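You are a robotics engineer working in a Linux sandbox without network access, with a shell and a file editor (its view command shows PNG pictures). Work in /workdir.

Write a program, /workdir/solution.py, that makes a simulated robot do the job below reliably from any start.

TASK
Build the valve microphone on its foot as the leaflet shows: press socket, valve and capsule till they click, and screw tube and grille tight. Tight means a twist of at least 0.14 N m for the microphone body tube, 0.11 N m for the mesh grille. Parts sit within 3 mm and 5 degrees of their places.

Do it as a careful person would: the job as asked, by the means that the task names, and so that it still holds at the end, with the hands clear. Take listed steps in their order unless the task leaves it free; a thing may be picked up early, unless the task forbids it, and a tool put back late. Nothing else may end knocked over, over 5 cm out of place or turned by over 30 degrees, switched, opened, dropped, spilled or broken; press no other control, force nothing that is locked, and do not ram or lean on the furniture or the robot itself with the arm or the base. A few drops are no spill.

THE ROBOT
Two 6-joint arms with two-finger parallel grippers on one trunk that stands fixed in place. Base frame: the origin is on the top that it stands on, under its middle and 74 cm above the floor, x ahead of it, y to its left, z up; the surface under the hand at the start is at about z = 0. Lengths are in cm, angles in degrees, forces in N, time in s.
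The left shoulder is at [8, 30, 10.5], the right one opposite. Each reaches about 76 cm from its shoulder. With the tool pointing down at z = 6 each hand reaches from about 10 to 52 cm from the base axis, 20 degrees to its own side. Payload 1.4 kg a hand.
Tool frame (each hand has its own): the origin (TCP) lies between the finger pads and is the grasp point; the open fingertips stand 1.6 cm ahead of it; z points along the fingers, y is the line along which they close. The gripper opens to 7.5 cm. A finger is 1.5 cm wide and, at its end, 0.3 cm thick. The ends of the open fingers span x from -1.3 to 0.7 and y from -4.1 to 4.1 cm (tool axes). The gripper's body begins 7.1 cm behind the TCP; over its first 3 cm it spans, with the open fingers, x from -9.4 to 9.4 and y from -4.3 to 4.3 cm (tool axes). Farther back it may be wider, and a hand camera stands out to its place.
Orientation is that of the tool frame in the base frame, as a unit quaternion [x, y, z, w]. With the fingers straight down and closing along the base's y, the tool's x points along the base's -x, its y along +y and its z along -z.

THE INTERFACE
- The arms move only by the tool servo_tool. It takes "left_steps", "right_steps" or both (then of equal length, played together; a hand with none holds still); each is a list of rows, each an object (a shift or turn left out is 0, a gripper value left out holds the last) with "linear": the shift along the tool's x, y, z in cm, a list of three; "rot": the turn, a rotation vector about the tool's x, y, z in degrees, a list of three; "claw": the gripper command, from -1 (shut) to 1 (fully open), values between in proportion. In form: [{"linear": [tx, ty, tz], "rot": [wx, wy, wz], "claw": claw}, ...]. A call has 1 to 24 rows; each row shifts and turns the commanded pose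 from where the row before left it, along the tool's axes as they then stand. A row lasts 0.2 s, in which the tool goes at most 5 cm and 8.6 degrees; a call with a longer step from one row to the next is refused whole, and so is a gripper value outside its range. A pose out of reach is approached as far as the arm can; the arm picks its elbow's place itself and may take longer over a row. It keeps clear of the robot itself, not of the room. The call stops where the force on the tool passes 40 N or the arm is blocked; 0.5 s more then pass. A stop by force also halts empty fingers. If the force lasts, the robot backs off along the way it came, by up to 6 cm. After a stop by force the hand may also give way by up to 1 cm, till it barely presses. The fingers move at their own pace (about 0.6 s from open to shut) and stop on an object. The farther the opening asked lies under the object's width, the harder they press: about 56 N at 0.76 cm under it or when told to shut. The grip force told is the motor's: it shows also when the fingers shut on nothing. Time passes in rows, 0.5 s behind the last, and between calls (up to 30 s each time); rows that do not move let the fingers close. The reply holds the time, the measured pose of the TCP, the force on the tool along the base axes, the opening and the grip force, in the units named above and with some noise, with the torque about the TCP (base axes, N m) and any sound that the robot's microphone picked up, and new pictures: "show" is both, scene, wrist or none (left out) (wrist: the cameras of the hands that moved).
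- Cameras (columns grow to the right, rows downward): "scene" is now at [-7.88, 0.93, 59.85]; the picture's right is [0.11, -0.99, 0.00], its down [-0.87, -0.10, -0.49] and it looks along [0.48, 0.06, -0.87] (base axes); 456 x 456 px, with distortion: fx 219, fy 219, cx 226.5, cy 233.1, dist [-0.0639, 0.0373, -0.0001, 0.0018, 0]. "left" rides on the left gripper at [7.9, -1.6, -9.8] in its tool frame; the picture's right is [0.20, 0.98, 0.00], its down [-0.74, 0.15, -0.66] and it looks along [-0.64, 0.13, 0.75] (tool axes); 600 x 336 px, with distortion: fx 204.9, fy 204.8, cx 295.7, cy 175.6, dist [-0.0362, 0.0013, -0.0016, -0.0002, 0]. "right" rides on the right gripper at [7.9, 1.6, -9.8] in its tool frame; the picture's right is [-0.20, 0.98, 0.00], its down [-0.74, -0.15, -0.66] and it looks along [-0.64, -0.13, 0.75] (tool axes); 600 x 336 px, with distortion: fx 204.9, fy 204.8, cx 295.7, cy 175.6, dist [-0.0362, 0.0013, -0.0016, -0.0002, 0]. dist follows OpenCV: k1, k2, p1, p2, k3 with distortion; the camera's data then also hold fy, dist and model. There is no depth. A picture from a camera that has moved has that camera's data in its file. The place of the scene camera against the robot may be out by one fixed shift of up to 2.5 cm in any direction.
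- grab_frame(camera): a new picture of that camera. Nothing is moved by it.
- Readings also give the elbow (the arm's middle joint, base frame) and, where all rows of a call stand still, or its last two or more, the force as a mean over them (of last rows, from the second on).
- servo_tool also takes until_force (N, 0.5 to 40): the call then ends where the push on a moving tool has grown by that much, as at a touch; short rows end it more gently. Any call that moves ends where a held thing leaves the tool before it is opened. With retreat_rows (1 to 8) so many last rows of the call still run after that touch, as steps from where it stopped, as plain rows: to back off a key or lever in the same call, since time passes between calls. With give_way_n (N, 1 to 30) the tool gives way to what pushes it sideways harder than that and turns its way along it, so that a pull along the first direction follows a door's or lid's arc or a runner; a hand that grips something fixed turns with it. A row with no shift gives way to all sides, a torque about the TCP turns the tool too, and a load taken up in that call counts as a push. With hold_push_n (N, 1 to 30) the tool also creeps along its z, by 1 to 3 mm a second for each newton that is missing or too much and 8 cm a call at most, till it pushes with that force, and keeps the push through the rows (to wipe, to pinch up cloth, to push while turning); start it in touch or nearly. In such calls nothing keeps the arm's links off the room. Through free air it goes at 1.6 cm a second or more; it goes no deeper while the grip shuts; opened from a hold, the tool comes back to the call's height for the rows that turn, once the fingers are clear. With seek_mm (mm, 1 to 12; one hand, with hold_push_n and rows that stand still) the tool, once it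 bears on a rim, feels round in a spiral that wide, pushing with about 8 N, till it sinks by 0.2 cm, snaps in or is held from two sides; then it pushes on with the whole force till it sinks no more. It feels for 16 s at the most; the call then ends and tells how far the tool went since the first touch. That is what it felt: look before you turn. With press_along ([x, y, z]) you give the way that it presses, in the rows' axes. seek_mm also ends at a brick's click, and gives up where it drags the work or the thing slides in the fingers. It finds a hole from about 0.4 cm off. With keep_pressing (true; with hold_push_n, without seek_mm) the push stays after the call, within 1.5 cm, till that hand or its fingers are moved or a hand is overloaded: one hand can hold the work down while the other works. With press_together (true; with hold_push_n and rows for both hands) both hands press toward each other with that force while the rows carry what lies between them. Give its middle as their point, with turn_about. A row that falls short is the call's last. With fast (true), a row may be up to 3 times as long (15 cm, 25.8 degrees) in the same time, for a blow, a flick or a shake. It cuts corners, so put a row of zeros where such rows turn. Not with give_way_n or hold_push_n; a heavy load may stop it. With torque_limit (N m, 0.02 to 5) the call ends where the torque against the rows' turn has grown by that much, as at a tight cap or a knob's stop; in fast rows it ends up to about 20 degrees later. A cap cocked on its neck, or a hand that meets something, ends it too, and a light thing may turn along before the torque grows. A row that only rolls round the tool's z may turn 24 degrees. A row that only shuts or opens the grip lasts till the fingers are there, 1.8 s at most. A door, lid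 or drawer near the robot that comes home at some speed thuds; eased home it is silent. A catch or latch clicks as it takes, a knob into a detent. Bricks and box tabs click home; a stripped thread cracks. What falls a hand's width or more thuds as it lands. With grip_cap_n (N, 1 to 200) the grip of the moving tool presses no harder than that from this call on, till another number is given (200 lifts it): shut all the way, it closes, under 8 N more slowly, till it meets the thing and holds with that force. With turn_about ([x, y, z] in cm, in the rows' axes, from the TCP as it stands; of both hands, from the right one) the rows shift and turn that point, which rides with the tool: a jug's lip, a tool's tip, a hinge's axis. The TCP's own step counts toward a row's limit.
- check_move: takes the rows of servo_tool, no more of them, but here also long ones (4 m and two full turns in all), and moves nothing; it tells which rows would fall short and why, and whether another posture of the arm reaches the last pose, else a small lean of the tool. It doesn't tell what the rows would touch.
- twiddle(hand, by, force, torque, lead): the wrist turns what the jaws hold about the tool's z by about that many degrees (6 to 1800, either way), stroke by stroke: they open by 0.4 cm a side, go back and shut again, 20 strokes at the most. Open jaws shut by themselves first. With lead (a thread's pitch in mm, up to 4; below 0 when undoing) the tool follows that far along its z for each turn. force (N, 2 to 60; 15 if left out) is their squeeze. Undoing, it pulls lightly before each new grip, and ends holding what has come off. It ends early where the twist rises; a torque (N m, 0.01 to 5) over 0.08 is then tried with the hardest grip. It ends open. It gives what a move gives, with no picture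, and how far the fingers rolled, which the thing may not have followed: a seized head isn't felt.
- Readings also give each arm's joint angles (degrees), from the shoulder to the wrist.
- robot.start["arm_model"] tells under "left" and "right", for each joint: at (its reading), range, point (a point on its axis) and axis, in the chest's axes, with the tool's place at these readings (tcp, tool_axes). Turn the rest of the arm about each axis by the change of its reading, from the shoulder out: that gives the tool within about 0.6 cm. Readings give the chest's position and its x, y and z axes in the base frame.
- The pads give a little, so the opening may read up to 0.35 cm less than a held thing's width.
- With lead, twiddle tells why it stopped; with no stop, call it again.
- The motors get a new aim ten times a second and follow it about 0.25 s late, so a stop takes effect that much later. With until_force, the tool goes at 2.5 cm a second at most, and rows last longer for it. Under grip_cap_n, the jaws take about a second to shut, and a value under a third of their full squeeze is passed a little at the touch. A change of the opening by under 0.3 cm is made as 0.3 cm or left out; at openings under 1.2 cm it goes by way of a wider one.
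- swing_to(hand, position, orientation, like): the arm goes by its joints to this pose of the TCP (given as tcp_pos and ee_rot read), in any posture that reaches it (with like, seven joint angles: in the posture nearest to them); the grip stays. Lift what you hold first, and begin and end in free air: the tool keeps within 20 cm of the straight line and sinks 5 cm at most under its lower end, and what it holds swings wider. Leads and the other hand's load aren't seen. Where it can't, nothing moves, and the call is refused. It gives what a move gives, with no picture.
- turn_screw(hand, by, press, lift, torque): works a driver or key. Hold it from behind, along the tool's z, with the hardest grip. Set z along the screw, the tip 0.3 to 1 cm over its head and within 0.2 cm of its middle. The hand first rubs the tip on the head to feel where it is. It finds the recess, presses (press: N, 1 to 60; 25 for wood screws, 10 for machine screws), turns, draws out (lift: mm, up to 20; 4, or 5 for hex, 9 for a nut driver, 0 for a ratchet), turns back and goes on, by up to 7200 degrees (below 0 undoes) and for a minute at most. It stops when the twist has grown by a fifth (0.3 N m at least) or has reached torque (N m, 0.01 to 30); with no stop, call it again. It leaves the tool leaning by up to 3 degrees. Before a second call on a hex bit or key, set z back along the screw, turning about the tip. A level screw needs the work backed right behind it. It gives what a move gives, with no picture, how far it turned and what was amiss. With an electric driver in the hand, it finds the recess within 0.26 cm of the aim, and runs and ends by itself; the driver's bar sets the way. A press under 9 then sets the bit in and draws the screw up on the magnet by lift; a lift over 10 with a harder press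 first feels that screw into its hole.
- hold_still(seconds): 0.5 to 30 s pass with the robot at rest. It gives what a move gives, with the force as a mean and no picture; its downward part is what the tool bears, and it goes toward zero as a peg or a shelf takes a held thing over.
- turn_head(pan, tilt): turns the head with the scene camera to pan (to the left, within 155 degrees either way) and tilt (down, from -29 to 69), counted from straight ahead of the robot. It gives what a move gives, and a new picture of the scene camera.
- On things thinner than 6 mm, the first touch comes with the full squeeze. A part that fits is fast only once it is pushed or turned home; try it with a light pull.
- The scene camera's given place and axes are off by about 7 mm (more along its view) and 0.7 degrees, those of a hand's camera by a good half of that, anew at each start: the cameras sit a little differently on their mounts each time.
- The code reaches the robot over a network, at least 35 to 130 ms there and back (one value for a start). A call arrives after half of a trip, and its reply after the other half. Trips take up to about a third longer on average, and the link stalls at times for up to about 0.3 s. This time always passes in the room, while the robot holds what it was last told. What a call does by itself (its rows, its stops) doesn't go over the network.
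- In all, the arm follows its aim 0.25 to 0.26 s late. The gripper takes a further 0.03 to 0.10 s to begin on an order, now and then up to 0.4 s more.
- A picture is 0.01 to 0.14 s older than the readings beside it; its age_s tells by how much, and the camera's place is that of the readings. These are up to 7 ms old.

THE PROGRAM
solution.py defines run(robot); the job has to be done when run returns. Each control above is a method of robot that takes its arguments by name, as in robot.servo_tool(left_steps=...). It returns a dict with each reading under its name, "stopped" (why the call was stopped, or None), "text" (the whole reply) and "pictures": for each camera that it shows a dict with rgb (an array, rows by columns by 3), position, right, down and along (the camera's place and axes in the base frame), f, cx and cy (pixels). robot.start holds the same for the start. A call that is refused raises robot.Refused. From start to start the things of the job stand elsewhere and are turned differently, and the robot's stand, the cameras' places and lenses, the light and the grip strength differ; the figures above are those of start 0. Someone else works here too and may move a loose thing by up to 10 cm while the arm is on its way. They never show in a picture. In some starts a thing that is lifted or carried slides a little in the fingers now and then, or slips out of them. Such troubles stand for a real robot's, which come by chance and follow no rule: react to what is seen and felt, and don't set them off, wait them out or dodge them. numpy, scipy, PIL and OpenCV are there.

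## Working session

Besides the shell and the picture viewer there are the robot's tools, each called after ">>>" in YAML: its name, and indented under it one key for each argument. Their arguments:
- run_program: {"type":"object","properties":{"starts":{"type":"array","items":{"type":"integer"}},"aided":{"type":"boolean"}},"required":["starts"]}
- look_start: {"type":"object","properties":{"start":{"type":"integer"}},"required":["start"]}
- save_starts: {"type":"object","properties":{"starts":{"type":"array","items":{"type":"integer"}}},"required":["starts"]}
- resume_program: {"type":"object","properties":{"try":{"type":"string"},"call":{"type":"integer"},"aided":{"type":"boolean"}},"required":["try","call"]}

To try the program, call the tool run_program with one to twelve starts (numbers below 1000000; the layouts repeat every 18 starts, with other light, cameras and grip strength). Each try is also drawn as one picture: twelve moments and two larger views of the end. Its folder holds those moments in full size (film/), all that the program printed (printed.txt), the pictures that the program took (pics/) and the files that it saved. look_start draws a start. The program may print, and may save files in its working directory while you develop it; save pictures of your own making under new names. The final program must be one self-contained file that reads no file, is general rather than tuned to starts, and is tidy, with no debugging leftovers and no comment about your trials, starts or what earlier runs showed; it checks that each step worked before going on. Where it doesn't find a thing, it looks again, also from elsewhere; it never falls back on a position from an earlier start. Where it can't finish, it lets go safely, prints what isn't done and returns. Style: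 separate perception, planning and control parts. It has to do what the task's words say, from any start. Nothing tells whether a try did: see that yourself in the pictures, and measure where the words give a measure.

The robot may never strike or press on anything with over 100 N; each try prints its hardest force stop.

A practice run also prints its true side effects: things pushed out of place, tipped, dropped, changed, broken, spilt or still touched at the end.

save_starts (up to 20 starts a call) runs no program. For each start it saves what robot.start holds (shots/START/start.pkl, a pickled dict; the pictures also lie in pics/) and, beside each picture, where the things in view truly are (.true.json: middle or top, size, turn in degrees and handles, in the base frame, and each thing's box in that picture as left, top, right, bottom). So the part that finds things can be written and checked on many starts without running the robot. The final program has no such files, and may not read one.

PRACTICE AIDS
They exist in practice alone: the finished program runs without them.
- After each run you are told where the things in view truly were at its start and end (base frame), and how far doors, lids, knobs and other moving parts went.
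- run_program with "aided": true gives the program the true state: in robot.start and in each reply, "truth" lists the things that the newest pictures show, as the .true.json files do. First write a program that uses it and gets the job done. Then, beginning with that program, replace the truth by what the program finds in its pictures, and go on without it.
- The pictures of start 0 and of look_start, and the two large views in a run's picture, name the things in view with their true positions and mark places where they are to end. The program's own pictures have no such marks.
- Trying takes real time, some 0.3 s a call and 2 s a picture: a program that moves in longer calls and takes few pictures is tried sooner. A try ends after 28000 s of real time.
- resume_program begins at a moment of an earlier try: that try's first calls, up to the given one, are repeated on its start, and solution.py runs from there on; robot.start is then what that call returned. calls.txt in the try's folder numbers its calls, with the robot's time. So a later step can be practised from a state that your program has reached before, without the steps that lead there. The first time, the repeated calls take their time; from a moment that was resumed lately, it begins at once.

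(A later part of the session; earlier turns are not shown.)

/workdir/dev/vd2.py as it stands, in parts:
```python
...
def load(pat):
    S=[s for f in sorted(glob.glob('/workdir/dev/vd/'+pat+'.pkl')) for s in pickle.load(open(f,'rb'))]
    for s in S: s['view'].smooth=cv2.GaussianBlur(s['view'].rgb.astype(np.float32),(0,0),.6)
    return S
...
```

```bash
cd /workdir/dev/src; cat b_things.py b_things2.py d_arm.py; cd ..; cat lg.py x_full.py zdev.py
```

```text
BOARD_TOP = 1.1
BOARD_HALF = np.array([12.5, 33.0, 0])
FELT_HALF = np.array([12.16, 32.69, 0])
RING_PLACE = np.array([-4.97, 13.02, BOARD_TOP])
TABLE_HALF = np.array([31.0, 57.0])

# In the board's frame: the lettering on the felt, and the spaces left to the leaflet, to other things and to the parts.
LETTERING = box([-12.2, -8.5, 0], [-10.2, 8.5, 1.2])
LEAFLET = Convex([(x, y, z) for y in (-27, 33) for x, z in ((13.2, 0), (22.8, 27), (60, 27), (60, 0))])
BESIDE_BOARD = box([-13, 34.5, 0], [25, 70, 9])
KIT_HEIGHT = 12
KIT_SPACE = box([-19, -35, 0], [14, 35, KIT_HEIGHT])

RING = Solid((1.0, 0, 0.5, "white"), (1.41, 0, 0.8, "white"), (1.41, 0.5, 1, "white"), (1.0, 0.5, 1, "white"),
             (1.0, 0, 0, None))
SOLIDS = {
    "foot": Solid((0, 0, 0, "iron"), (5.74, 0, 0.6, "iron"), (5.74, 1.12, 0.6, "iron"), (2.33, 1.8, 0.3, "steel"),
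                  (2.33, 2.84, 0.5, "steel"), (1.95, 2.84, 0.7, "brass"), (1.95, 4.08, 1, "brass"),
                  (1.43, 4.08, 1, "brass"), (1.43, 3.05, 0.7, "steel"), (0, 3.05, 0, None)),
    "transformer": Solid((0, 0, 0, "can"), (1.28, 0, 0.5, "can"), (1.28, 0.77, 1, "red"), (1.28, 1.97, 1, "can"),
                         (1.28, 2.63, 0.6, "can"), (1.2, 2.79, 0.8, "can"), (0, 2.79, 0, None)),
    "socket": Solid((0, 0, 0, "white"), (1.75, 0, 1, "white"), (1.75, 1.11, 0.6, "white"), (1.3, 1.2, 0.4, "white"),
                    (1.3, 1.76, 1, "white"), (0.85, 1.76, 1, "white"), (0.85, 1.1, 0.3, "white"), (0, 1.1, 0, None)),
    "valve": Solid((0, 0.65, 0, "black"), (1.0, 0.65, 1, "glass"), (1.0, 4.15, 0, "glass"), (0.95, 4.3, 0.5, "mirror"),
                   (0.8, 4.6, 0, "mirror"), (0.3, 4.87, 0, "mirror"), (0, 4.9, 0, None),
                   inside=Solid((0, 1.13, 0, None), (0.97, 1.13, 0.7, None), (0.59, 1.14, 0.5, None),
                                (0.59, 3.8, 0, None), (0.97, 3.81, 0.7, None), (0, 3.82, 0, None))),
    "tube": Solid((1.37, 9.3, 0, None), (2.18, 9.3, 0, None), (2.18, 0, 0.7, "satin"), (2.35, 0, 1, "satin"),
                  (2.35, 1.21, 1, "band"), (2.35, 1.69, 1, "satin"), (2.35, 9.54, 1, "brass"), (1.97, 9.54, 0.6, "brass"),
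                  (1.97, 10.28, 0.8, "brass"), (1.37, 10.28, 1, "brass"), (1.37, 9.3, 0, None)),
    "capsule": Solid((0, 0, 0, "black"), (1.25, 0, 1, "black"), (1.25, 0.87, 0, "brass"), (1.62, 0.87, 1, "brass"),
                     (1.62, 2.12, 0.7, "brass"), (1.56, 2.22, 0.3, "brass"), (1.25, 2.22, 1, "brass"),
                     (0, 2.22, 0, None)),
    "grille": Solid((0, 0, 0, "steel"), (2.34, 0, 0.5, "steel"), (2.33, 1.2, 0.5, "steel"), (2.31, 3.6, 0.6, "steel"),
                    (2.22, 4.0, 0, "steel"), (1.87, 4.45, 0, "steel"), (1.44, 4.68, 0, "steel"), (0, 4.73, 0, None)),
    "foam": Solid((0, 0, 0, "orange"), (2.88, 0, 1, "orange"), (2.88, 4.27, 0, "orange"), (2.26, 5.08, 0, "orange"),
                  (1.47, 5.43, 0, "orange"), (0, 5.5, 0, None)),
}

# A finger in the tool's axes, y counted outward from its pad: its outline as the hand's camera sees it, and its bulk.
FINGER_OUTLINE = np.array([(0.67, 2.41, -5.29), (0.73, 2.1, -4.61), (0.72, 0.69, -1.18), (0.7, 0.44, 0.3),
                           (0.68, 0.24, 1.53), (0.66, 0, 1.59), (-0.41, 0, 1.65), (-1.21, 0, 0.8), (-1.86, 0, 0),
                           (-2.53, 0, -1), (-3.23, 0, -2), (-4.06, 0, -3.2)])
FINGER_POINTS = np.array([(x, y, z) for z, back, thick in (
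    (1.6, -0.5, 0.3), (0.8, -1.25, 0.4), (0, -1.9, 0.5), (-1.2, -2.8, 0.75), (-2.2, -3.6, 1.15), (-3.2, -4.6, 1.55),
    (-4.4, -6.6, 2.1), (-5.4, -9.0, 2.45), (-7.2, -9.4, 2.5))
    for x in np.linspace(back, 0.7, int((0.7 - back) / 1.7) + 2) for y in (0, thick)])
HAND_BALLS = np.array([(x, y, -8.3, 1.4) for x in (-8, -5.6, -3.2, -0.7) for y in (-3, 0, 3)]
                      + [(-4.4, 0, z, 3.1) for z in (-10.5, -13, -15.5, -18)]
                      + [(-8, 0, -11, 1.6), (1, 0, -12, 1.0), (3.5, 0, -12, 1.0), (6, 0, -11.8, 1.2)])
CAMERA_BALL = np.array([8.5, -1.6, -10.5, 2.2])
# How the parts go on, in the leaflet's order. Heights are those of a part's underside over the foot's.
#   mouths: where it meets what is built, and how closely it has to be aimed there
#   rest, seat: where its own weight takes it, and where it is home
#   hold: where on its axis it is held when it stands and when it lies
#   width, grip: the fingers' opening and force on it; a part with no force is soft and is held by the opening alone
#   press: the most force that it is pressed with; crown: the height and opening at which fingertips can bear on it
#   clicks: whether it clicks home; twist: the torque at which it is tight
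Fit = collections.namedtuple("Fit", "mouths rest seat hold width grip press crown clicks twist",
                             defaults=(0, None, False, 0))
FITS = {
    "transformer": Fit({4.08: 0.05}, 3.17, 3.17, (2.15, 1.9), 2.56, 30, 8, (2.79, 1.0)),
    "socket": Fit({5.97: 0.05}, 5.9, 5.24, (1.15, 0.7), 3.5, 50, 26, (1.76, 1.8), clicks=True),
    "valve": Fit({7.0: 0.05}, 6.7, 6.4, (3.2, 2.8), 2.05, 38, 28, (4.8, 0.9), clicks=True),
    "tube": Fit({11.7: 0.4, 7.0: 0.15, 4.08: 0.05}, 3.79, 3.14, (7.5, 5.8), 4.66, 45, twist=0.14),
    "capsule": Fit({13.42: 0.05}, 12.8, 12.7, (2.25, 1.5), 3.26, 200, 28, (2.22, 2.5), clicks=True),
    "grille": Fit({14.95: 0.2, 13.45: 0.05}, 13.35, 12.73, (2.4, 2.2), 4.66, 40, twist=0.11),
    "foam": Fit({17.45: 0.1}, 13.8, 13.8, (3.5, 3.0), 5.76, 0, 8, (5.5, 1.0)),
}
# ======================================================================================================
# Planning: the arms' reach
# ======================================================================================================

MIDDLE_POSTURE = np.array([0.0, 0, 105, 60, 90, 0])
BACKLASH = np.array([0.19, 0.04, 0.02, 0.05, 0.1, 0.11])


class Arm:
    """One arm's joints and links. Its errors (joint zeros, joint gains, base pose, tool pose) are learnt from looks."""

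    def __init__(self, model, chest):
        self.real = [i for i, axis in enumerate(model["axis"]) if norm(axis) > 0.5]
        self.home = np.array(model["at"])[self.real]
        self.limits = np.array(model["range"])[self.real]
        self.limits[1:5] = self.limits[1:5].clip([[-26], [-180], [-180], [15]], [[180], [144], [180], [165]])
        self.points = np.array(model["point"])[self.real] + chest
        self.axes = unit(np.array(model["axis"])[self.real])
        self.tool = pose(np.array(model["tcp"]) + chest, nearest_rotation(np.array(model["tool_axes"]).T))
        self.side = np.sign(self.points[0, 1])
        self.base = self.points[0] * [1, 1, 0]
        self._cross = np.array([cross_matrix(axis) for axis in self.axes])
        shoulder, elbow, wrist, knuckle = self.points[1:5]
        outward = unit(wrist - elbow)
        links = [(1, shoulder + s * (elbow - shoulder), 4.5) for s in np.linspace(0.5, 1, 4)]
        links += [(2, elbow + s * (wrist - elbow) + 2.5 * (1 - s) * np.cross(outward, Y), 5.5 - 1.5 * s)
                  for s in np.linspace(0, 1, 7)]
        links += [(3, (wrist + knuckle) / 2 + [2, 0, 0], 3.2), (3, knuckle + [1.5, 0, 0], 3.5)]
        self._links = [np.array(column) for column in zip(*links)]
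        self.set_errors(np.zeros(24))
        root = np.diag(np.r_[0.4, 0.4, 0.4, 2.8, 1.8, 2.8, [0.002] * 6, [0.4] * 3, [0.55] * 3, [0.1] * 3, [0.3] * 3])
        root[12:15, :6] = -self.jacobians(self.home)[1][0, :3] @ root[:6, :6]
        self.covariance = root @ root.T

    def set_errors(self, errors):
        self.errors = errors
        self._base_error = nudged(pose(self.base), errors[12:18]) @ pose(-self.base)
        self._tool = self.tool @ nudged(np.eye(4), errors[18:])

    def error_twists(self, q):
        """The tool's twist for a unit of each error."""
        tools, J = self.jacobians(q)
        base = np.eye(6)
        base[:3, 3:] = -np.radians(cross_matrix(tools[0, :3, 3] - self.base))
        return np.hstack([J[0], J[0] * (q - MIDDLE_POSTURE), base, np.kron(np.eye(2), tools[0, :3, :3])])

    def _motions(self, q):
        """For each posture and joint, the motion of what follows that joint from the home posture."""
        q = np.atleast_2d(q)
        angles = np.radians(q + self.errors[:6] + self.errors[6:12] * (q - MIDDLE_POSTURE) - self.home)[..., None, None]
        R = np.eye(3) + np.sin(angles) * self._cross + (1 - np.cos(angles)) * (self._cross @ self._cross)
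        T = np.tile(np.eye(4), (len(R), 6, 1, 1))
        T[..., :3, :3] = R
        T[..., :3, 3] = self.points - np.einsum("njab,jb->nja", R, self.points)
        T[:, 0] = self._base_error @ T[:, 0]
        for joint in range(1, 6):
            T[:, joint] = T[:, joint - 1] @ T[:, joint]
        return T

    def forward(self, q):
        tools = self._motions(q)[:, 5] @ self._tool
        return tools if np.ndim(q) > 1 else tools[0]

    def jacobians(self, q):
        """The tool's poses and their twists for a degree of each joint."""
        T = self._motions(q)
        tools = T[:, 5] @ self._tool
        axes = np.einsum("njab,jb->nja", T[..., :3, :3], self.axes)
        points = np.einsum("njab,jb->nja", T[..., :3, :3], self.points) + T[..., :3, 3]
        linear = np.radians(np.cross(axes, tools[:, None, :3, 3] - points))
        return tools, np.concatenate([linear, axes], -1).transpose(0, 2, 1)

    def inverse(self, targets, seed=None):
        """Postures for a stack of tool poses, and the least room to a joint limit (negative if out of reach)."""
        targets = np.asarray(targets).reshape(-1, 4, 4)
        q = np.array(np.broadcast_to(self._seed(targets) if seed is None else seed, (len(targets), 6)))
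        scale, misses = np.array([1, 1, 1, 0.25, 0.25, 0.25]), np.ones(len(q))
        for _ in range(30):
            busy = np.flatnonzero(misses > 1e-3)
            if not len(busy):
                break
            tools, J = self.jacobians(q[busy])
            turn = rotvec(targets[busy, :3, :3] @ tools[:, :3, :3].transpose(0, 2, 1))
            error = np.hstack([targets[busy, :3, 3] - tools[:, :3, 3], turn]) * scale
            misses[busy] = np.abs(error).max(1)
            J = J * scale[:, None]
            Jt = J.transpose(0, 2, 1)
            step = np.linalg.solve(Jt @ J + 2e-4 * np.eye(6), Jt @ error[..., None])[..., 0]
            q[busy] += step * np.minimum(1, 25 / np.abs(step).max(1, keepdims=True).clip(1e-9))
            q[:, 5] = (q[:, 5] + 180) % 360 - 180
            q[:, :5] = q[:, :5].clip(self.limits[:5, 0] - 12, self.limits[:5, 1] + 12)
        return q, np.where(misses < 0.02, self.room(q), -90.0)

    def _seed(self, targets):
        q = np.tile([0.0, 10, 95, 60, 90, 0], (len(targets), 1))
        wrists = targets[:, :3, 3] - 4.4 * targets[:, :3, 0] - 16 * targets[:, :3, 2] - self.base
        q[:, 0] = np.degrees(np.arctan2(wrists[:, 1], wrists[:, 0])) * self.axes[0, 2]
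        return q

    def room(self, q):
        return np.minimum(q - self.limits[:, 0], self.limits[:, 1] - q).min(-1)

    def balls(self, q):
        """Balls that cover the links and the gripper's body: middles for each posture, and radii."""
        joints, middles, radii = self._links
        T = self._motions(q)
        links = np.einsum("nkab,kb->nka", T[:, joints, :3, :3], middles) + T[..., :3, 3][:, joints]
        body = np.vstack([HAND_BALLS, CAMERA_BALL * [1, self.side, 1, 1]])
        return np.concatenate([links, carried(T[:, 5] @ self._tool, body[:, :3])], 1), np.r_[radii, body[:, 3]]


def finger_points(width):
    finger = FINGER_POINTS + [0, width / 2, 0]
    return np.vstack([finger, finger * [1, -1, 1]])
import sys,pickle,numpy as np
np.set_printoptions(precision=2,suppress=True,linewidth=220)
run,a,b=sys.argv[1],int(sys.argv[2]),int(sys.argv[3]); names=sys.argv[4:] 
L=pickle.load(open(f'/workdir/runs/{run}/log.pkl','rb'))
for k in range(a,min(b+1,len(L))):
    n,kw,r=L[k]; h='left' if 'left_steps' in kw else 'right'
    rows=kw.get(h+'_steps',[])
    ex=' / '.join(l for l in r['text'].split('\n') if not l.startswith(('left','right','time','chest','head','stops')))
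    tr=' '.join('%s %s t%s'%(t['name'].split()[-1][:4],np.array(t['centre']),t['tilt']) for t in r.get('truth',[]) if any(x in t['name'] for x in names))
    print(k,h[0],len(rows),'cl' if any('claw' in x for x in rows) else '','sh' if kw.get('show') else '',np.array(r[h+'_tcp_pos']),'q',np.round(np.array(r[h+'_joint angles'])[[0,1,3,4,5,6]],1),'F',np.round(r[h+'_wrist_force']),'w',r[h+'_width'],r[h+'_finger_force'],tr,ex[:90])
class DJob(Job):
    """logs every step with the truth beside the estimate"""
    tb=None; pics=0
    def say(s,*a):
        open('steps.txt','a').write('%4d %6.1f '%(len(s.body.robot.log)-1+s.body.robot.__dict__.get('base',0),s.body.reply['time'])+' '.join(str(x) for x in a)+'\n')
    def true(s,name):
        for l in s.body.robot.log[::-1]:
            for t in l[2].get('truth',[]):
                if TRUE_NAMES.get(t['name'])==name: return t
    def err(s,p):
        t=s.true(p.name)
        if s.tb is None:
            b=[t for l in s.body.robot.log for t in l[2].get('truth',[]) if 'board' in t['name']]
            if b: s.tb=true_board(b)
        if t is None or not p.known: return ''
        return 'err %s tilt %.0f/%s'%(p.middle-apply(s.scene.board@inv(s.tb),t['centre']),angle_between(p.T[:3,2],Z),t['tilt'])
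    def advance(s,p,tr):
        checkpoint(s.body.robot,p.name,s); t=time.process_time()
        try: Job.advance(s,p,tr)
        except Trouble as e: s.say('TROUBLE',p.name,e); raise
def _wrap(name,after=None):
    f=getattr(Job,name)
    def g(s,*a,**k):
        t=time.process_time(); p=next((x if isinstance(x,Part) else x.part for x in a if isinstance(x,(Part,Hold))),None); h=next((x for x in a if isinstance(x,Hold)),None)
        s.say('>',name,p.name if p else '',*([h.hand.name,'score %.1f'%h.score,'pitch %.0f'%np.degrees(np.arctan2(-h.grasp[0,2],-h.grasp[2,2])),'open',h.opening] if h and name=='close_in' else []))
        o=f(s,*a,**k); s.say('<',name,o if o is not None else '',*([s.err(p),'on foot',np.array(s.scene.on_foot(p)) if s.scene.foot.known and p.known else ''] if p else []),'cpu %.0f'%(time.process_time()-t)); return o
    setattr(DJob,name,g)
for n in 'survey find inspect watch close_in take carry lay_down line_up insert let_go press_home screw'.split(): _wrap(n)
def _bear(s,p,off,d,F):
    o=Job.bear_down(s,p,off,d,F); s.say('  bear %.2f %.0fN'%(d,F),np.array(s.scene.on_foot(p)),extra_text(s.body.reply)); return o
DJob.bear_down=_bear
def _twist(s,h,*a):
    n=len(s.body.robot.log); o=Job.twist(s,h,*a); s.say('  twist',o,' '.join('%.0f'%(100*l[2][h.name+'_torque'][2]) for l in s.body.robot.log[n:]),'w',h.width); return o
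DJob.twist=_twist
_slook,_scheck,_judge=Scene.look,Scene._check,Search.judge
NOTE=[]
def _j(s,local,doubt,edges):
    f=_judge(s,local,doubt,edges)
    if doubt is None: NOTE.append('%s%s %.2f/%.2f'%(s.part.name[:3],'*' if s.part.held else '',f.colour,f.edges) if f.share>=.3 else '')
    return f
Search.judge=_j
def _look(sc,shots,closely=None):
    shot=shots[0]; NOTE.clear(); t=time.process_time(); was={p:p.middle for p in sc.parts.values() if p.known}; j=JOB[0]
    record(j,shots,closely); ch=_slook(sc,shots,closely); p=next((p for p in sc.parts.values() if p.held),None) or closely or next((sc.parts[n] for n in FITS if not sc.parts[n].done),sc.foot)
    j.say('  look',j.pics,''.join(x.hand.name[0] if x.hand else 's' for x in shots),'|'.join(n for n in NOTE if n).replace('0.','.'),p.name[:3],j.err(p),*['sense %.1f'%p.sense]*(p.name=='valve'),'%.0fs'%(time.process_time()-t),*['CHANGED %s %s %s'%(c.name,c.middle-was[c] if c.known else 'lost',j.err(c)) for c in ch])
    c=ch[0] if ch else p; draw(sc.canvases,'%d %s'%(j.pics,c.name),was[c] if c in was and not c.known else c.middle if c.known else sc.board[:3,3],max(5,c.solid.length*.8),j.pics); j.pics+=1
    return ch
Scene.look=_look
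JOB=[None]
def record(j,shots,closely):
    os.makedirs('rec',exist_ok=True); c,j.scene.canvases,r=j.scene.canvases,[],j.body.reply; j.body.reply={k:v for k,v in r.items() if k!='pictures'}
    s=[copy.copy(x) for x in shots]
    for x in s: x.picture=dict(x.picture,rgb=cv2.imencode('.png',x.picture['rgb'])[1])
    _P(open(f'rec/{j.pics:03d}.pkl','wb')).dump((j,s,closely,{n:j.true(n) for n in SOLIDS})); j.scene.canvases,j.body.reply=c,r
def dev_main(r):
    if RESUME: j=restore(r,RESUME); j.body.reply=r.start
    else: j=DJob(r)
    JOB[0]=j
    try:
        if not RESUME: j.survey(); j.say(*['\n      %s %s'%(p.name,j.err(p) if p.known else 'LOST') for p in j.scene.parts.values()])
        j.build()
    except Trouble as e: print('STOPPED',e)
    j.finish(); print('done',[n for n in FITS if j.scene.parts[n].done][-1:],'calls',len(r.log),'time',j.body.reply['time'],'cpu %.0f'%time.process_time())
import pickle, time, traceback
class Logged:
    def __init__(s,robot): s.r=robot; s.start=robot.start; s.Refused=robot.Refused; s.log=[('start',{},robot.start)]
    def __getattr__(s,n):
        def f(**k):
            o=getattr(s.r,n)(**k); s.log.append((n,k,{a:b for a,b in o.items() if a!='pictures'})); return o
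        return f
def run(robot):
    np.set_printoptions(precision=2,suppress=True,linewidth=200)
    r=Logged(robot)
    try: dev_main(r)
    except Exception as e:
        open('trace.txt','w').write(traceback.format_exc()); print('EXC',repr(e),[(f.name,f.lineno) for f in traceback.extract_tb(e.__traceback__)[-3:]])
    finally: pickle.dump(r.log,open('log.pkl','wb'))
import io, json, os
class _P(pickle.Pickler):
    def persistent_id(s,o):
        if isinstance(o,Logged): return ('robot',)
        if isinstance(o,type) and globals().get(o.__name__) is o: return ('g',o.__name__)
        if isinstance(o,Solid):
            for k,v in SOLIDS.items():
                if v is o: return ('solid',k)
        if isinstance(o,Convex):
            for k,v in globals().items():
                if v is o: return ('g',k)
def checkpoint(r,tag,state):
    n=len(r.log)-1+getattr(r,'__dict__').get('base',0)
    c,state.scene.canvases=state.scene.canvases,[]; _P(open(f'ck_{n}.pkl','wb')).dump(state); state.scene.canvases=c; open('ck.txt','a').write(f'{tag} {n}\n')
def restore(r,path):
    class U(pickle.Unpickler):
        def persistent_load(s,p): return r if p[0]=='robot' else SOLIDS[p[1]] if p[0]=='solid' else globals()[p[1]]
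    r.base=int(path.split('ck_')[1][:-4]); return U(open(path,'rb')).load()
def extra_text(reply):
    return ' / '.join(l for l in reply['text'].split('\n') if not l.startswith(('left','right','time','chest','head')))
def draw(canvases,name,centre,r,index):
    os.makedirs('d',exist_ok=True); cv2.imwrite(f'd/{index:03d}.jpg',np.hstack([draw1(c,name,centre,r) for c in canvases]))
def draw1(canvas,name,centre,r,n=400):
    view=canvas.view; items=[i for i,_ in canvas.layers.values()]; u=view.project(centre); rr=r*view.focal[0]/max(view.depth(centre),3); k=n/2/rr; M=np.array([[k,0,n/2-k*u[0]],[0,k,n/2-k*u[1]]])
    im=cv2.warpAffine((255*(view.rgb[...,::-1]/255.)**.75).astype(np.uint8),M,(n,n),flags=cv2.INTER_CUBIC)
    for it in items:
        s=search_edges(view,it,view.blockers+items,1)
        if s:
            for w in s.pixels@M[:,:2].T+M[:,2]:
                if w.min()>=0 and w.max()<n-1: im[int(round(w[1])),int(round(w[0]))]=(0,255,0)
    im=im[::-1,::-1].copy() if view.size[0]==600 else im
    cv2.putText(im,name,(2,12),0,.45,(0,255,255),1); return im
TRUE_NAMES={'microphone foot':'foot','output transformer':'transformer','valve socket':'socket','glass valve':'valve','microphone body tube':'tube','microphone capsule':'capsule','mesh grille':'grille','foam pop shield':'foam'}
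def true_board(truth):
    b=[t for t in truth if 'board' in t['name']][0]
    return pose(np.array(b['centre'])*[1,1,0],rot([0,0,b['yaw']+90]))
RESUME=None
```

```bash
cd /workdir/dev; export OMP_NUM_THREADS=1; grep -n "grille\|TROUBLE" ../runs/032_start58/steps.txt | cut -c1-220 | head -40; python lg.py 032_start58 715 740 grille | cut -c1-260
```

```text
10:      grille err [ 0.25 -0.04 -0.03] tilt 1/0 
44: 111  223.8 TROUBLE socket the socket is not where it was
53: 132  265.3 TROUBLE socket the tube is not where it was
61: 137  279.1 TROUBLE socket the tube is not where it was
103: 215  417.9 TROUBLE valve the valve is not where it was
250: 715 1220.5 > take grille
251: 715 1220.5 > close_in grille left score -0.4 pitch 32 open 6.66
257: 741 1273.5 TROUBLE grille the fingers have not closed on the grille as they should
258: 743 1276.4 > take grille
259: 743 1276.4 > close_in grille left score -0.4 pitch 32 open 6.66
265: 768 1313.4 TROUBLE grille the fingers have not closed on the grille as they should
266: 770 1317.5 > take grille
267: 770 1317.5 > close_in grille left score -0.3 pitch 32 open 6.66
268: 775 1326.8   look 102 l foa 1.00/.54|gri .08/.06 gri err [ 0.21 -0.01  0.07] tilt 2/3 1s CHANGED grille [-1.91 -1.18  0.04] err [ 0.21 -0.01  0.07] tilt 2/3
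269: 775 1326.8 TROUBLE grille the grille is not where it was
270: 775 1326.8 > take grille
271: 775 1326.8 > close_in grille left score -0.3 pitch 40 open 6.66
277: 802 1371.0 TROUBLE grille the fingers have not closed on the grille as they should
278: 804 1373.9 > take grille
279: 804 1373.9 > close_in grille left score -0.4 pitch 32 open 6.66
285: 827 1415.1 TROUBLE grille the fingers have not closed on the grille as they should
286: 829 1418.6 > take grille
287: 829 1418.6 > close_in grille left score -0.1 pitch 32 open 6.66
293: 869 1478.6 TROUBLE grille the fingers have not closed on the grille as they should
294: 871 1480.9 > take grille
295: 871 1480.9 > close_in grille left score -0.4 pitch 32 open 6.66
299: 900 1586.2 TROUBLE grille the left hand cannot reach
300: 900 1586.2 > take grille
301: 900 1586.2 > close_in grille left score -0.2 pitch 32 open 6.66
303: 905 1596.5 TROUBLE grille the left hand cannot reach
304: 905 1596.5 > take grille
305: 905 1596.5 > close_in grille left score -0.1 pitch 40 open 6.66
307: 911 1604.1 TROUBLE grille the left hand cannot reach
308: 911 1604.1 > take grille
309: 911 1604.1 > close_in grille left score -0.2 pitch 32 open 6.66
310: 912 1605.9 TROUBLE grille the robot refused a call: row 1 steps farther than a row can; nothing moved
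311: 912 1605.9 > take grille
312: 912 1605.9 > close_in grille left score -0.2 pitch 48 open 6.66
313: 913 1609.0 TROUBLE grille the robot refused a call: row 1 steps farther than a row can; nothing moved
314: 913 1609.0 > take grille
715 l 1  sh [36.54 17.19 18.69] q [ 17.7  -6.3 100.   54.8  73.6 -24.9] F [-1.  0. -0.] w 6.66 0.1 gril [ 18.9 -25.2   3.5] t0 
716 r 24   [ 32.43 -45.75  17.22] q [-37.5   6.3  87.2  73.9  76.6  -3.5] F [-2.  2. -3.] w 4.59 0.0 gril [ 18.9 -25.2   3.5] t0 
717 r 3   [ 31.25 -47.03  17.24] q [-40.7   6.2  87.2  74.7  76.6  -3.5] F [-1.  2. -2.] w 4.59 0.0 gril [ 18.9 -25.2   3.5] t0 
718 l 2 cl  [36.52 17.18 18.69] q [ 17.7  -6.3 100.   54.8  73.6 -24.9] F [-1.  0.  1.] w 6.66 0.0 gril [ 18.9 -25.2   3.5] t0 
719 l 23   [ 25.15 -20.55  35.31] q [ 68.2  21.5  51.   39.3  81.9 -19. ] F [-3.  6. -5.] w 6.66 0.0 gril [ 18.9 -25.2   3.5] t0 
720 l 15   [ 16.98 -25.17  10.31] q [ 78.2  42.2  57.4  42.5  85.1 -12.1] F [-0.  0.  2.] w 6.66 0.2 gril [ 18.9 -25.2   3.5] t0 
721 l 1  sh [ 16.97 -25.17  10.3 ] q [ 78.2  42.2  57.4  42.5  85.1 -12.1] F [ 0. -0.  0.] w 6.66 0.0 gril [ 18.9 -25.2   3.5] t0 
722 l 2   [ 16.96 -25.16  10.27] q [ 78.2  42.2  57.4  42.5  85.1 -12.1] F [0. 0. 1.] w 6.66 0.1 gril [ 18.9 -25.2   3.5] t0 
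723 l 2   [ 16.97 -25.18  10.24] q [ 78.2  42.2  57.4  42.5  85.1 -12.1] F [-1. -0.  2.] w 6.66 0.2 gril [ 18.9 -25.2   3.5] t0 
724 l 2   [ 16.97 -25.17  10.22] q [ 78.3  42.2  57.5  42.5  85.1 -12.1] F [ 1. -0.  2.] w 6.66 0.0 gril [ 18.9 -25.2   3.5] t0 
725 l 2   [ 16.96 -25.17  10.2 ] q [ 78.3  42.2  57.5  42.5  85.1 -12.1] F [ 1.  2. -0.] w 6.66 0.1 gril [ 18.9 -25.2   3.5] t0 
726 l 1  sh [ 16.96 -25.16  10.19] q [ 78.3  42.2  57.5  42.5  85.1 -12.1] F [0. 0. 1.] w 6.66 0.0 gril [ 18.9 -25.2   3.5] t0 
727 l 7   [ 16.93 -25.14  10.16] q [ 78.3  42.3  57.5  42.5  85.1 -12.1] F [ 0. -0.  2.] w 6.66 0.1 gril [ 18.9 -25.2   3.5] t0 
728 l 7   [ 16.92 -24.54   9.63] q [ 78.3  42.2  58.   43.6  85.6 -12.1] F [ 2. -1.  2.] w 6.66 0.0 gril [ 18.9 -25.2   3.5] t0 
729 l 7   [ 16.94 -24.77   9.85] q [ 78.4  42.2  57.8  43.2  85.7 -12.2] F [ 1. -1. -1.] w 6.66 0.0 gril [ 18.9 -25.2   3.5] t0 
730 l 7   [ 17.01 -24.92  11.04] q [ 78.4  41.5  56.9  43.7  85.8 -12.2] F [ 0.  0. -0.] w 6.66 0.1 gril [ 18.9 -25.2   3.5] t0 
731 l 1  sh [ 17.   -24.98  11.09] q [ 78.4  41.5  56.9  43.5  85.8 -12.2] F [ 0.  0. -1.] w 6.66 0.0 gril [ 18.9 -25.2   3.5] t0 
732 l 11   [ 17.   -24.88  11.01] q [ 78.3  41.5  56.9  43.7  85.8 -12.2] F [-0.  1. -0.] w 6.66 0.0 gril [ 18.9 -25.2   3.5] t0 
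733 l 12   [ 17.3  -25.28  12.98] q [ 78.3  40.   56.3  43.   86.3 -12.3] F [-1.  2.  1.] w 6.66 0.1 gril [ 18.9 -25.2   3.5] t0 
734 l 14   [ 17.43 -25.55   9.94] q [ 78.2  42.1  58.9  39.9  86.2 -12.2] F [1. 1. 3.] w 6.66 0.0 gril [ 18.9 -25.2   3.5] t0 
735 l 9   [ 17.27 -25.29   8.91] q [ 78.3  42.1  60.8  38.9  86.2 -12.2] F [0. 3. 1.] w 6.66 0.0 gril [ 18.9 -25.2   3.5] t0 
736 l 1  sh [ 17.27 -25.29   8.91] q [ 78.3  42.1  60.8  38.9  86.2 -12.2] F [-1.  3.  1.] w 6.66 0.1 gril [ 18.9 -25.2   3.5] t0 
737 l 8   [ 17.29 -25.32   9.89] q [ 78.4  41.9  59.1  40.4  86.6 -12.2] F [ 0. -0. -1.] w 6.66 0.0 gril [ 18.9 -25.2   3.5] t0 
738 l 9   [ 17.3  -25.4   10.95] q [ 78.5  40.8  59.1  40.3  86.7 -12.3] F [-0. -2.  1.] w 6.66 0.1 gril [ 18.9 -25.2   3.5] t0 
739 l 10   [ 17.43 -24.97  10.45] q [ 78.3  39.4  62.6  38.   86.8 -12.6] F [0. 0. 2.] w 6.66 0.1 gril [ 18.9 -25.2   3.5] t0 
740 l 10   [ 17.3  -24.57   7.95] q [ 78.3  41.2  64.2  37.4  86.7 -12.5] F [-1.  3. -1.] w 6.66 0.1 gril [ 18.9 -25.2   3.5] t0 
```

```bash
cd /workdir/dev; python - <<'E'
import pickle
L=pickle.load(open('/workdir/runs/032_start58/log.pkl','rb'))
for k in (720,727,735): print(L[k][2]['text'],'\n')
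print(L[720][2].keys())
import collections
c=collections.Counter()
import glob,re
for f in sorted(glob.glob('/workdir/runs/03[12]_*/log.pkl')):
    L=pickle.load(open(f,'rb'))
    for i,(n,kw,r) in enumerate(L):
        for l in r['text'].split('\n'):
            if not l.startswith(('left_','right_','time','chest','head')):
                c[re.sub(r'[-0-9.]+','#',l)[:150]]+=1
for k,v in c.most_common(): print(v,k)
E
```

```text
time: 1238.2
left_tcp_pos: [16.98, -25.17, 10.31]
left_ee_rot: [0.68, 0.656, -0.211, 0.25]
left_wrist_force: [-0.1, 0.0, 1.6]
left_torque: [-0.05, 0.0, -0.07]
left_width: 6.66
left_finger_force: 0.2
left_joint angles: [78.2, 42.2, 0.0, 57.4, 42.5, 85.1, -12.1]
left_elbow: [10.0, 10.71, 30.11]
right_tcp_pos: [31.25, -47.07, 17.25]
right_ee_rot: [0.304, 0.94, 0.069, 0.139]
right_wrist_force: [-1.9, 1.6, -1.8]
right_torque: [-0.03, -0.06, -0.06]
right_width: 4.59
right_finger_force: 0.0
right_joint angles: [-40.8, 6.3, 0.0, 87.1, 74.8, 76.6, -3.5]
right_elbow: [9.71, -33.19, 36.7]
left joints allow a turn about the tool's z of: [100.0, -130.0]
chest position: [0.0, 0.01, 10.5]
chest axes: [[1.0, 0.0, 0.0], [0.0, 1.0, 0.0], [0.0, 0.0, 1.0]]
head pan, tilt: [-2.6, 62.4] 

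time: 1245.0
left_tcp_pos: [16.93, -25.14, 10.16]
left_ee_rot: [0.68, 0.656, -0.211, 0.249]
left_wrist_force: [0.4, -0.1, 1.5]
left_torque: [-0.06, 0.01, -0.06]
left_width: 6.66
left_finger_force: 0.1
left_joint angles: [78.3, 42.3, 0.0, 57.5, 42.5, 85.1, -12.1]
left_elbow: [10.01, 10.7, 30.0]
left hand out of reach, approached as far as the arm can: row 1 (row 1: the arm would meet the other arm; short by 1.9 cm and 1.0 degrees)
right_tcp_pos: [31.26, -47.08, 17.23]
right_ee_rot: [0.304, 0.94, 0.069, 0.139]
right_wrist_force: [-1.9, 2.4, -1.5]
right_torque: [-0.04, -0.02, -0.05]
right_width: 4.59
right_finger_force: 0.1
right_joint angles: [-40.8, 6.3, 0.0, 87.1, 74.8, 76.6, -3.5]
right_elbow: [9.71, -33.19, 36.7]
left joints allow a turn about the tool's z of: [100.0, -130.0]
chest position: [0.0, 0.01, 10.5]
chest axes: [[1.0, 0.0, 0.0], [0.0, 1.0, 0.0], [0.0, 0.0, 1.0]]
head pan, tilt: [-2.6, 62.4] 

time: 1261.2
left_tcp_pos: [17.27, -25.29, 8.91]
left_ee_rot: [0.678, 0.658, -0.204, 0.257]
left_wrist_force: [0.1, 3.4, 0.8]
left_torque: [0.06, 0.0, -0.03]
left_width: 6.66
left_finger_force: 0.0
left_joint angles: [78.3, 42.1, 0.0, 60.8, 38.9, 86.2, -12.2]
left_elbow: [10.0, 10.7, 30.1]
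left hand out of reach, approached as far as the arm can: row 7 (row 7: the arm would meet the other arm; short by 0.6 cm and 0.0 degrees)
right_tcp_pos: [31.27, -47.11, 17.23]
right_ee_rot: [0.305, 0.94, 0.069, 0.139]
right_wrist_force: [-1.2, 1.2, -1.3]
right_torque: [0.01, -0.01, -0.06]
right_width: 4.59
right_finger_force: 0.1
right_joint angles: [-40.9, 6.4, 0.0, 87.0, 74.8, 76.5, -3.5]
right_elbow: [9.71, -33.19, 36.7]
left joints allow a turn about the tool's z of: [0.0, -130.0]
chest position: [0.0, 0.01, 10.5]
chest axes: [[1.0, 0.0, 0.0], [0.0, 1.0, 0.0], [0.0, 0.0, 1.0]]
head pan, tilt: [-2.6, 62.4] 

dict_keys(['stopped', 'text', 'time', 'left_tcp_pos', 'left_ee_rot', 'left_wrist_force', 'left_torque', 'left_width', 'left_finger_force', 'left_joint angles', 'left_elbow', 'right_tcp_pos', 'right_ee_rot', 'right_wrist_force', 'right_torque', 'right_width', 'right_finger_force', 'right_joint angles', 'right_elbow', "left joints allow a turn about the tool's z of", 'chest position', 'chest axes', 'head pan, tilt', 'truth'])
8837 left joints allow a turn about the tool's z of: [#, #]
4094 right joints allow a turn about the tool's z of: [#, #]
2436 stops so far: #
357 stops so far: #, the hardest at # N
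49 left hand out of reach, approached as far as the arm can: row # (row #: the arm would meet the other arm; short by # cm and # degrees)
39 heard: snap
28 stopped in row # (right hand): the arm was blocked; the commanded pose is now the measured one
15 left hand out of reach, approached as far as the arm can: row # (row #: joint # at its end (# is at the shoulder); short by # cm and # degrees)
11 left hand out of reach, approached as far as the arm can: row # (row #: the arm is stretched; short by # cm and # degrees)
9 stopped in row # (left hand): the held thing left the tool; the commanded pose is now the measured one
8 stopped in row # (right hand): the arm was blocked (hand on something outside); the commanded pose is now the measured one
4 stopped in row # (right hand): the held thing left the tool; the commanded pose is now the measured one
3 left hand out of reach, approached as far as the arm can: row # (row #: the arm can't take that pose from this posture; short by # cm and # degrees)
2 heard: thud
2 left hand out of reach, approached as far as the arm can: row # (row #: joint #, # at its end (# is at the shoulder); short by # cm and # degrees)
1 stopped in row # (right hand): the force on the tool passed its limit at # N (the readings are from after the stop); the commanded pose is now the mea
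1 right hand out of reach, approached as far as the arm can: row # (row #: the arm can't take that pose from this posture; short by # cm and # degrees)
1 stopped in row # (left hand): the force on the tool passed its limit at # N (the readings are from after the stop); the commanded pose is now the meas
1 heard: pop
1 left hand out of reach, approached as far as the arm can: row # (row #: the arm would meet the robot's body; short by # cm and # degrees)
```

```bash
cd /workdir/dev; grep -n "foam\|TROUBLE" ../runs/032_start59/steps.txt | cut -c1-200 | sed -n 1,50p; python - <<'E'
import pickle
L=pickle.load(open('/workdir/runs/032_start59/log.pkl','rb'))
for i,(n,kw,r) in enumerate(L):
    if r.get('stopped'): print(i,r['stopped'])
E
```

```text
11:      foam err [ 0.02 -0.02  0.02] tilt 18/18
303: 865 1524.8 > take foam
304: 865 1524.8 > close_in foam right score -0.4 pitch 40 open 7.5
312: 885 1566.5 > carry foam
314: 889 1578.7 > insert foam
315: 889 1578.7 > watch foam
317: 893 1598.1 > line_up foam
326: 910 1624.2 TROUBLE foam the foam has not gone in
327: 910 1624.2 > insert foam
328: 910 1624.2 > watch foam
330: 910 1624.2 > line_up foam
332: 911 1626.5 TROUBLE foam the right hand cannot reach
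333: 911 1626.5 > insert foam
334: 911 1626.5 > watch foam
336: 911 1626.5 > line_up foam
338: 912 1628.2 TROUBLE foam the right hand cannot reach
339: 912 1628.2 > insert foam
340: 912 1628.2 > watch foam
342: 912 1628.2 > line_up foam
344: 913 1630.0 TROUBLE foam the right hand cannot reach
345: 913 1630.0 > insert foam
346: 913 1630.0 > watch foam
348: 913 1630.0 > line_up foam
350: 914 1631.8 TROUBLE foam the right hand cannot reach
351: 914 1631.8 > insert foam
352: 914 1631.8 > watch foam
354: 914 1631.8 > line_up foam
356: 915 1633.6 TROUBLE foam the right hand cannot reach
357: 915 1633.6 > insert foam
358: 915 1633.6 > watch foam
360: 915 1633.6 > line_up foam
362: 916 1635.5 TROUBLE foam the right hand cannot reach
363: 916 1635.5 > insert foam
364: 916 1635.5 > watch foam
366: 916 1635.5 > line_up foam
368: 917 1637.3 TROUBLE foam the right hand cannot reach
369: 917 1637.3 > insert foam
370: 917 1637.3 > watch foam
372: 917 1637.3 > line_up foam
374: 918 1639.2 TROUBLE foam the right hand cannot reach
375: 918 1639.2 > insert foam
376: 918 1639.2 > watch foam
378: 918 1639.2 > line_up foam
380: 919 1640.9 TROUBLE foam the right hand cannot reach
381: 919 1640.9 > insert foam
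382: 919 1640.9 > watch foam
384: 919 1640.9 > line_up foam
386: 920 1642.7 TROUBLE foam the right hand cannot reach
387: 920 1642.7 > insert foam
388: 920 1642.7 > watch foam
207 stopped in row 3 (right hand): the arm was blocked; the commanded pose is now the measured one
593 stopped in row 2 (left hand): the force on the tool passed its limit at 40 N (the readings are from after the stop); the commanded pose is now the measured one
882 stopped in row 1 (right hand): the held thing left the tool; the commanded pose is now the measured one
```

```bash
cd /workdir/dev; python - <<'E'
import pickle,glob,re,numpy as np
np.set_printoptions(precision=1,suppress=True,linewidth=220)
for f in sorted(glob.glob('/workdir/runs/03[012]_*/log.pkl')):
    L=pickle.load(open(f,'rb')); n=0
    for i,(nm,kw,r) in enumerate(L):
        for l in r['text'].split('\n'):
            if 'out of reach' in l or 'stopped in' in l:
                h='left' if 'left hand' in l else 'right'
                n+=1
                if n<7: print(f.split('/')[-2],i,h,np.array(r[h+'_tcp_pos']),np.array(r[h+'_joint angles'])[[0,1,3,4,5,6]],l.split(':',1)[1][:110])
E
sed -n '/^ 5[6-9][0-9] /p;/^ 60[0-9] /p' ../runs/032_start59/steps.txt | cut -c1-220
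```

```text
031_start54 575 right [26.6 10.4 16.2] [61.3 21.1 74.  53.1 85.2 -1. ]  the arm was blocked (hand on something outside); the commanded pose is now the measured one
031_start54 604 right [26.6 10.5 16.3] [61.6 20.4 75.1 51.8 86.1  0.1]  the arm was blocked (hand on something outside); the commanded pose is now the measured one
031_start54 625 right [26.6 10.4 16.2] [61.6 20.5 75.  52.2 86.6  0.9]  the arm was blocked (hand on something outside); the commanded pose is now the measured one
031_start54 650 right [26.6 10.5 16.3] [61.7 20.7 74.6 52.3 86.5  0.5]  the arm was blocked (hand on something outside); the commanded pose is now the measured one
031_start54 688 right [26.6 10.5 16.3] [61.4 19.7 76.3 50.6 85.4 -0.7]  the arm was blocked (hand on something outside); the commanded pose is now the measured one
031_start54 727 right [26.8 10.5 16.3] [61.3 19.9 76.1 50.7 85.7  0. ]  the arm was blocked (hand on something outside); the commanded pose is now the measured one
031_start62 45 left [37.  21.4 17.3] [17.5 -2.2 96.8 60.4 91.5 -9.1]  the held thing left the tool; the commanded pose is now the measured one
031_start64 900 right [13.7 14.2  5.8] [ 79.4  14.5 111.2  12.2  88.5   2.2]  the held thing left the tool; the commanded pose is now the measured one
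031_start69 203 right [26.1 12.4 13.8] [ 62.4   2.7 133.4 -33.1  83.8   0.1]  the arm was blocked; the commanded pose is now the measured one
031_start69 236 right [25.9 12.1 13.5] [ 62.5   3.  121.6  -8.6  82.8  -4.3]  the arm was blocked; the commanded pose is now the measured one
031_start69 249 right [26.2 12.1 13.5] [ 61.7   3.2 121.6  -9.   81.1  -5.4]  the arm was blocked; the commanded pose is now the measured one
031_start69 270 right [26.3 12.4 13.7] [ 61.5   3.9 120.3  -8.2  79.8  -6.6]  the arm was blocked; the commanded pose is now the measured one
031_start69 290 right [26.  12.1 13.5] [ 60.5   3.3 121.8  -9.2  76.3  -9. ]  the arm was blocked; the commanded pose is now the measured one
031_start69 327 right [26.6 12.  13.5] [ 59.1   4.1 120.5  -8.2  73.6 -10.6]  the arm was blocked; the commanded pose is now the measured one
032_start54 872 left [16.6 -4.5  4.1] [ 75.1   6.6 119.2  26.8  88.1 -25.9]  the held thing left the tool; the commanded pose is now the measured one
032_start54 888 left [16.9 -3.7  4.2] [ 74.5   4.8 121.   26.5  88.1 -27.6]  the held thing left the tool; the commanded pose is now the measured one
032_start58 104 right [30.5 24.3 18.8] [66.7 54.  19.9 59.9 96.   9.1]  row 11 (row 11: the arm can't take that pose from this posture; short by 1.0 cm and 1.0 degrees)
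032_start58 722 left [ 17.  -25.2  10.3] [ 78.2  42.2  57.4  42.5  85.1 -12.1]  row 1 (row 1: the arm would meet the other arm; short by 2.3 cm and 4.0 degrees)
032_start58 727 left [ 16.9 -25.1  10.2] [ 78.3  42.3  57.5  42.5  85.1 -12.1]  row 1 (row 1: the arm would meet the other arm; short by 1.9 cm and 1.0 degrees)
032_start58 729 left [ 16.9 -24.8   9.8] [ 78.4  42.2  57.8  43.2  85.7 -12.2]  row 5 (row 5: the arm would meet the other arm; short by 0.5 cm and 0.0 degrees)
032_start58 730 left [ 17.  -24.9  11. ] [ 78.4  41.5  56.9  43.7  85.8 -12.2]  row 6 (row 6: the arm would meet the other arm; short by 0.5 cm and 0.0 degrees)
032_start58 732 left [ 17.  -24.9  11. ] [ 78.3  41.5  56.9  43.7  85.8 -12.2]  row 5 (row 5: the arm would meet the other arm; short by 0.5 cm and 0.0 degrees)
032_start59 207 right [30.9 10.6 12.2] [ 57.   11.6 104.6  13.6  84.5  -4.1]  the arm was blocked; the commanded pose is now the measured one
032_start59 593 left [31.1 10.2 15.9] [ 39.   -2.4 100.   58.   89.7  -7.1]  the force on the tool passed its limit at 40 N (the readings are from after the stop); the commanded pose is 
032_start59 882 right [16.3 18.2  6. ] [ 77.2  25.9  93.1  26.   77.1 -45.3]  the held thing left the tool; the commanded pose is now the measured one
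032_start61 858 left [17.  -9.   4.5] [ 73.3  11.8 113.8  23.2  78.5 -38.7]  the held thing left the tool; the commanded pose is now the measured one
032_start62 44 left [35.  19.4 11.4] [ 19.5   3.2 103.2  58.   87.4  -5.3]  the held thing left the tool; the commanded pose is now the measured one
032_start62 911 right [17.2  0.9  5.7] [ 68.2  -1.1 122.9  37.3  72.2 -71.3]  the held thing left the tool; the commanded pose is now the measured one
032_start65 550 right [16.4 -0.3  7. ] [ 71.7   2.2 114.3  54.4  76.9 -88.7]  the held thing left the tool; the commanded pose is now the measured one
032_start65 924 left [ 14.5 -21.3   6. ] [ 77.5  36.7  74.3  39.9  69.3 -47.9]  row 4 (row 4: the arm would meet the robot's body; short by 0.4 cm and 0.0 degrees)
032_start65 933 left [ 15.  -21.7   5.9] [ 77.   37.1  74.2  38.8  69.1 -48.4]  the held thing left the tool; the commanded pose is now the measured one
032_start66 880 left [ 25.8 -25.7   5.6] [69.5 48.4 58.4 32.9 86.3 -1. ]  the held thing left the tool; the commanded pose is now the measured one
032_start66 901 left [ 24.1 -21.1   5.5] [ 72.8  36.9  77.4  27.6 101.8  17.2]  the held thing left the tool; the commanded pose is now the measured one
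032_start69 189 right [27.1 14.4 12.9] [ 62.5  12.4 104.7   8.5  82.4  -5.1]  the arm was blocked; the commanded pose is now the measured one
032_start69 583 right [26.9 14.6 18.4] [ 69.6   8.4 101.2  10.9 107.7  14.7]  the arm was blocked (hand on something outside); the commanded pose is now the measured one
032_start69 931 left [19.7 -8.3  5.6] [ 69.9  13.4 108.2  27.6  89.7   3.2]  the held thing left the tool; the commanded pose is now the measured one
 568 1046.8   look 88 lr foo .94/.51|gri .39/.60|cap* .79/.63 cap err [ 0.06  0.06 -0.01] tilt 0/0 1s
 577 1061.7   look 89 lr foo .91/.52|gri .43/.65|cap* .75/.59 cap err [0.06 0.07 0.02] tilt 1/1 1s
 581 1068.2   look 90 lr foo .93/.51|gri .39/.65|cap* .80/.63 cap err [ 0.05  0.05 -0.05] tilt 1/1 1s
 581 1068.2 < line_up  err [ 0.05  0.05 -0.05] tilt 1/1 on foot [ 0.23 13.97  1.66] cpu 3
 583 1071.6   bear 0.21 3N [ 0.24 12.7   0.84] stops so far: 1
 585 1073.7   look 91 lr foo .91/.52|gri .40/.63|cap* .66/.65 cap err [0.03 0.05 0.05] tilt 0/0 1s
 586 1075.8   bear 0.00 8N [ 0.2  12.68  0.92] stops so far: 1
 587 1077.1   bear 0.00 11N [ 0.24 12.64  0.83] stops so far: 1
 588 1078.4   bear 0.00 14N [ 0.33 12.53  0.73] stops so far: 1
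 589 1079.6   bear 0.00 17N [ 0.41 12.44  0.72] stops so far: 1
 590 1080.9   bear 0.00 19N [ 0.5  12.    1.06] heard: snap / stops so far: 1
 591 1082.2   bear 0.00 22N [ 0.51 11.81  0.89] stops so far: 1
 592 1083.8 > let_go capsule
 595 1087.9   look 92 lr foo .92/.52|gri .49/.64 gri err [ 0.01 -0.05 -0.  ] tilt 0/0 1s
 595 1087.9 < let_go  err [0.14 0.03 0.01] tilt 1/0 on foot [ 0.07 12.64  0.1 ] cpu 1
 595 1087.9 < insert  err [0.14 0.03 0.01] tilt 1/0 on foot [ 0.07 12.64  0.1 ] cpu 5
 595 1087.9 > take grille
 595 1087.9 > close_in grille right score -0.4 pitch 32 open 6.66
 600 1105.2   look 93 r gri .48/.53 gri err [ 0.02 -0.04 -0.02] tilt 0/0 1s
 602 1107.7   look 94 r gri .46/.52 gri err [ 0.02 -0.04 -0.02] tilt 0/0 0s
 604 1110.7   look 95 r gri .35/.53 gri err [ 0.03 -0.02 -0.02] tilt 0/0 0s
 606 1113.3   look 96 r gri .37/.52 gri err [ 0.03 -0.03 -0.02] tilt 0/0 0s
 606 1113.3 < close_in  err [ 0.03 -0.03 -0.02] tilt 0/0 on foot [32.31 -0.11  0.5 ] cpu 2
 609 1118.3   look 97 r gri* .51/.44 gri err [-0.02  0.07  0.08] tilt 1/1 0s
 609 1118.3 < take  err [-0.02  0.07  0.08] tilt 1/1 on foot [32.11  2.29  0.42] cpu 2
 609 1118.3 > carry grille
```

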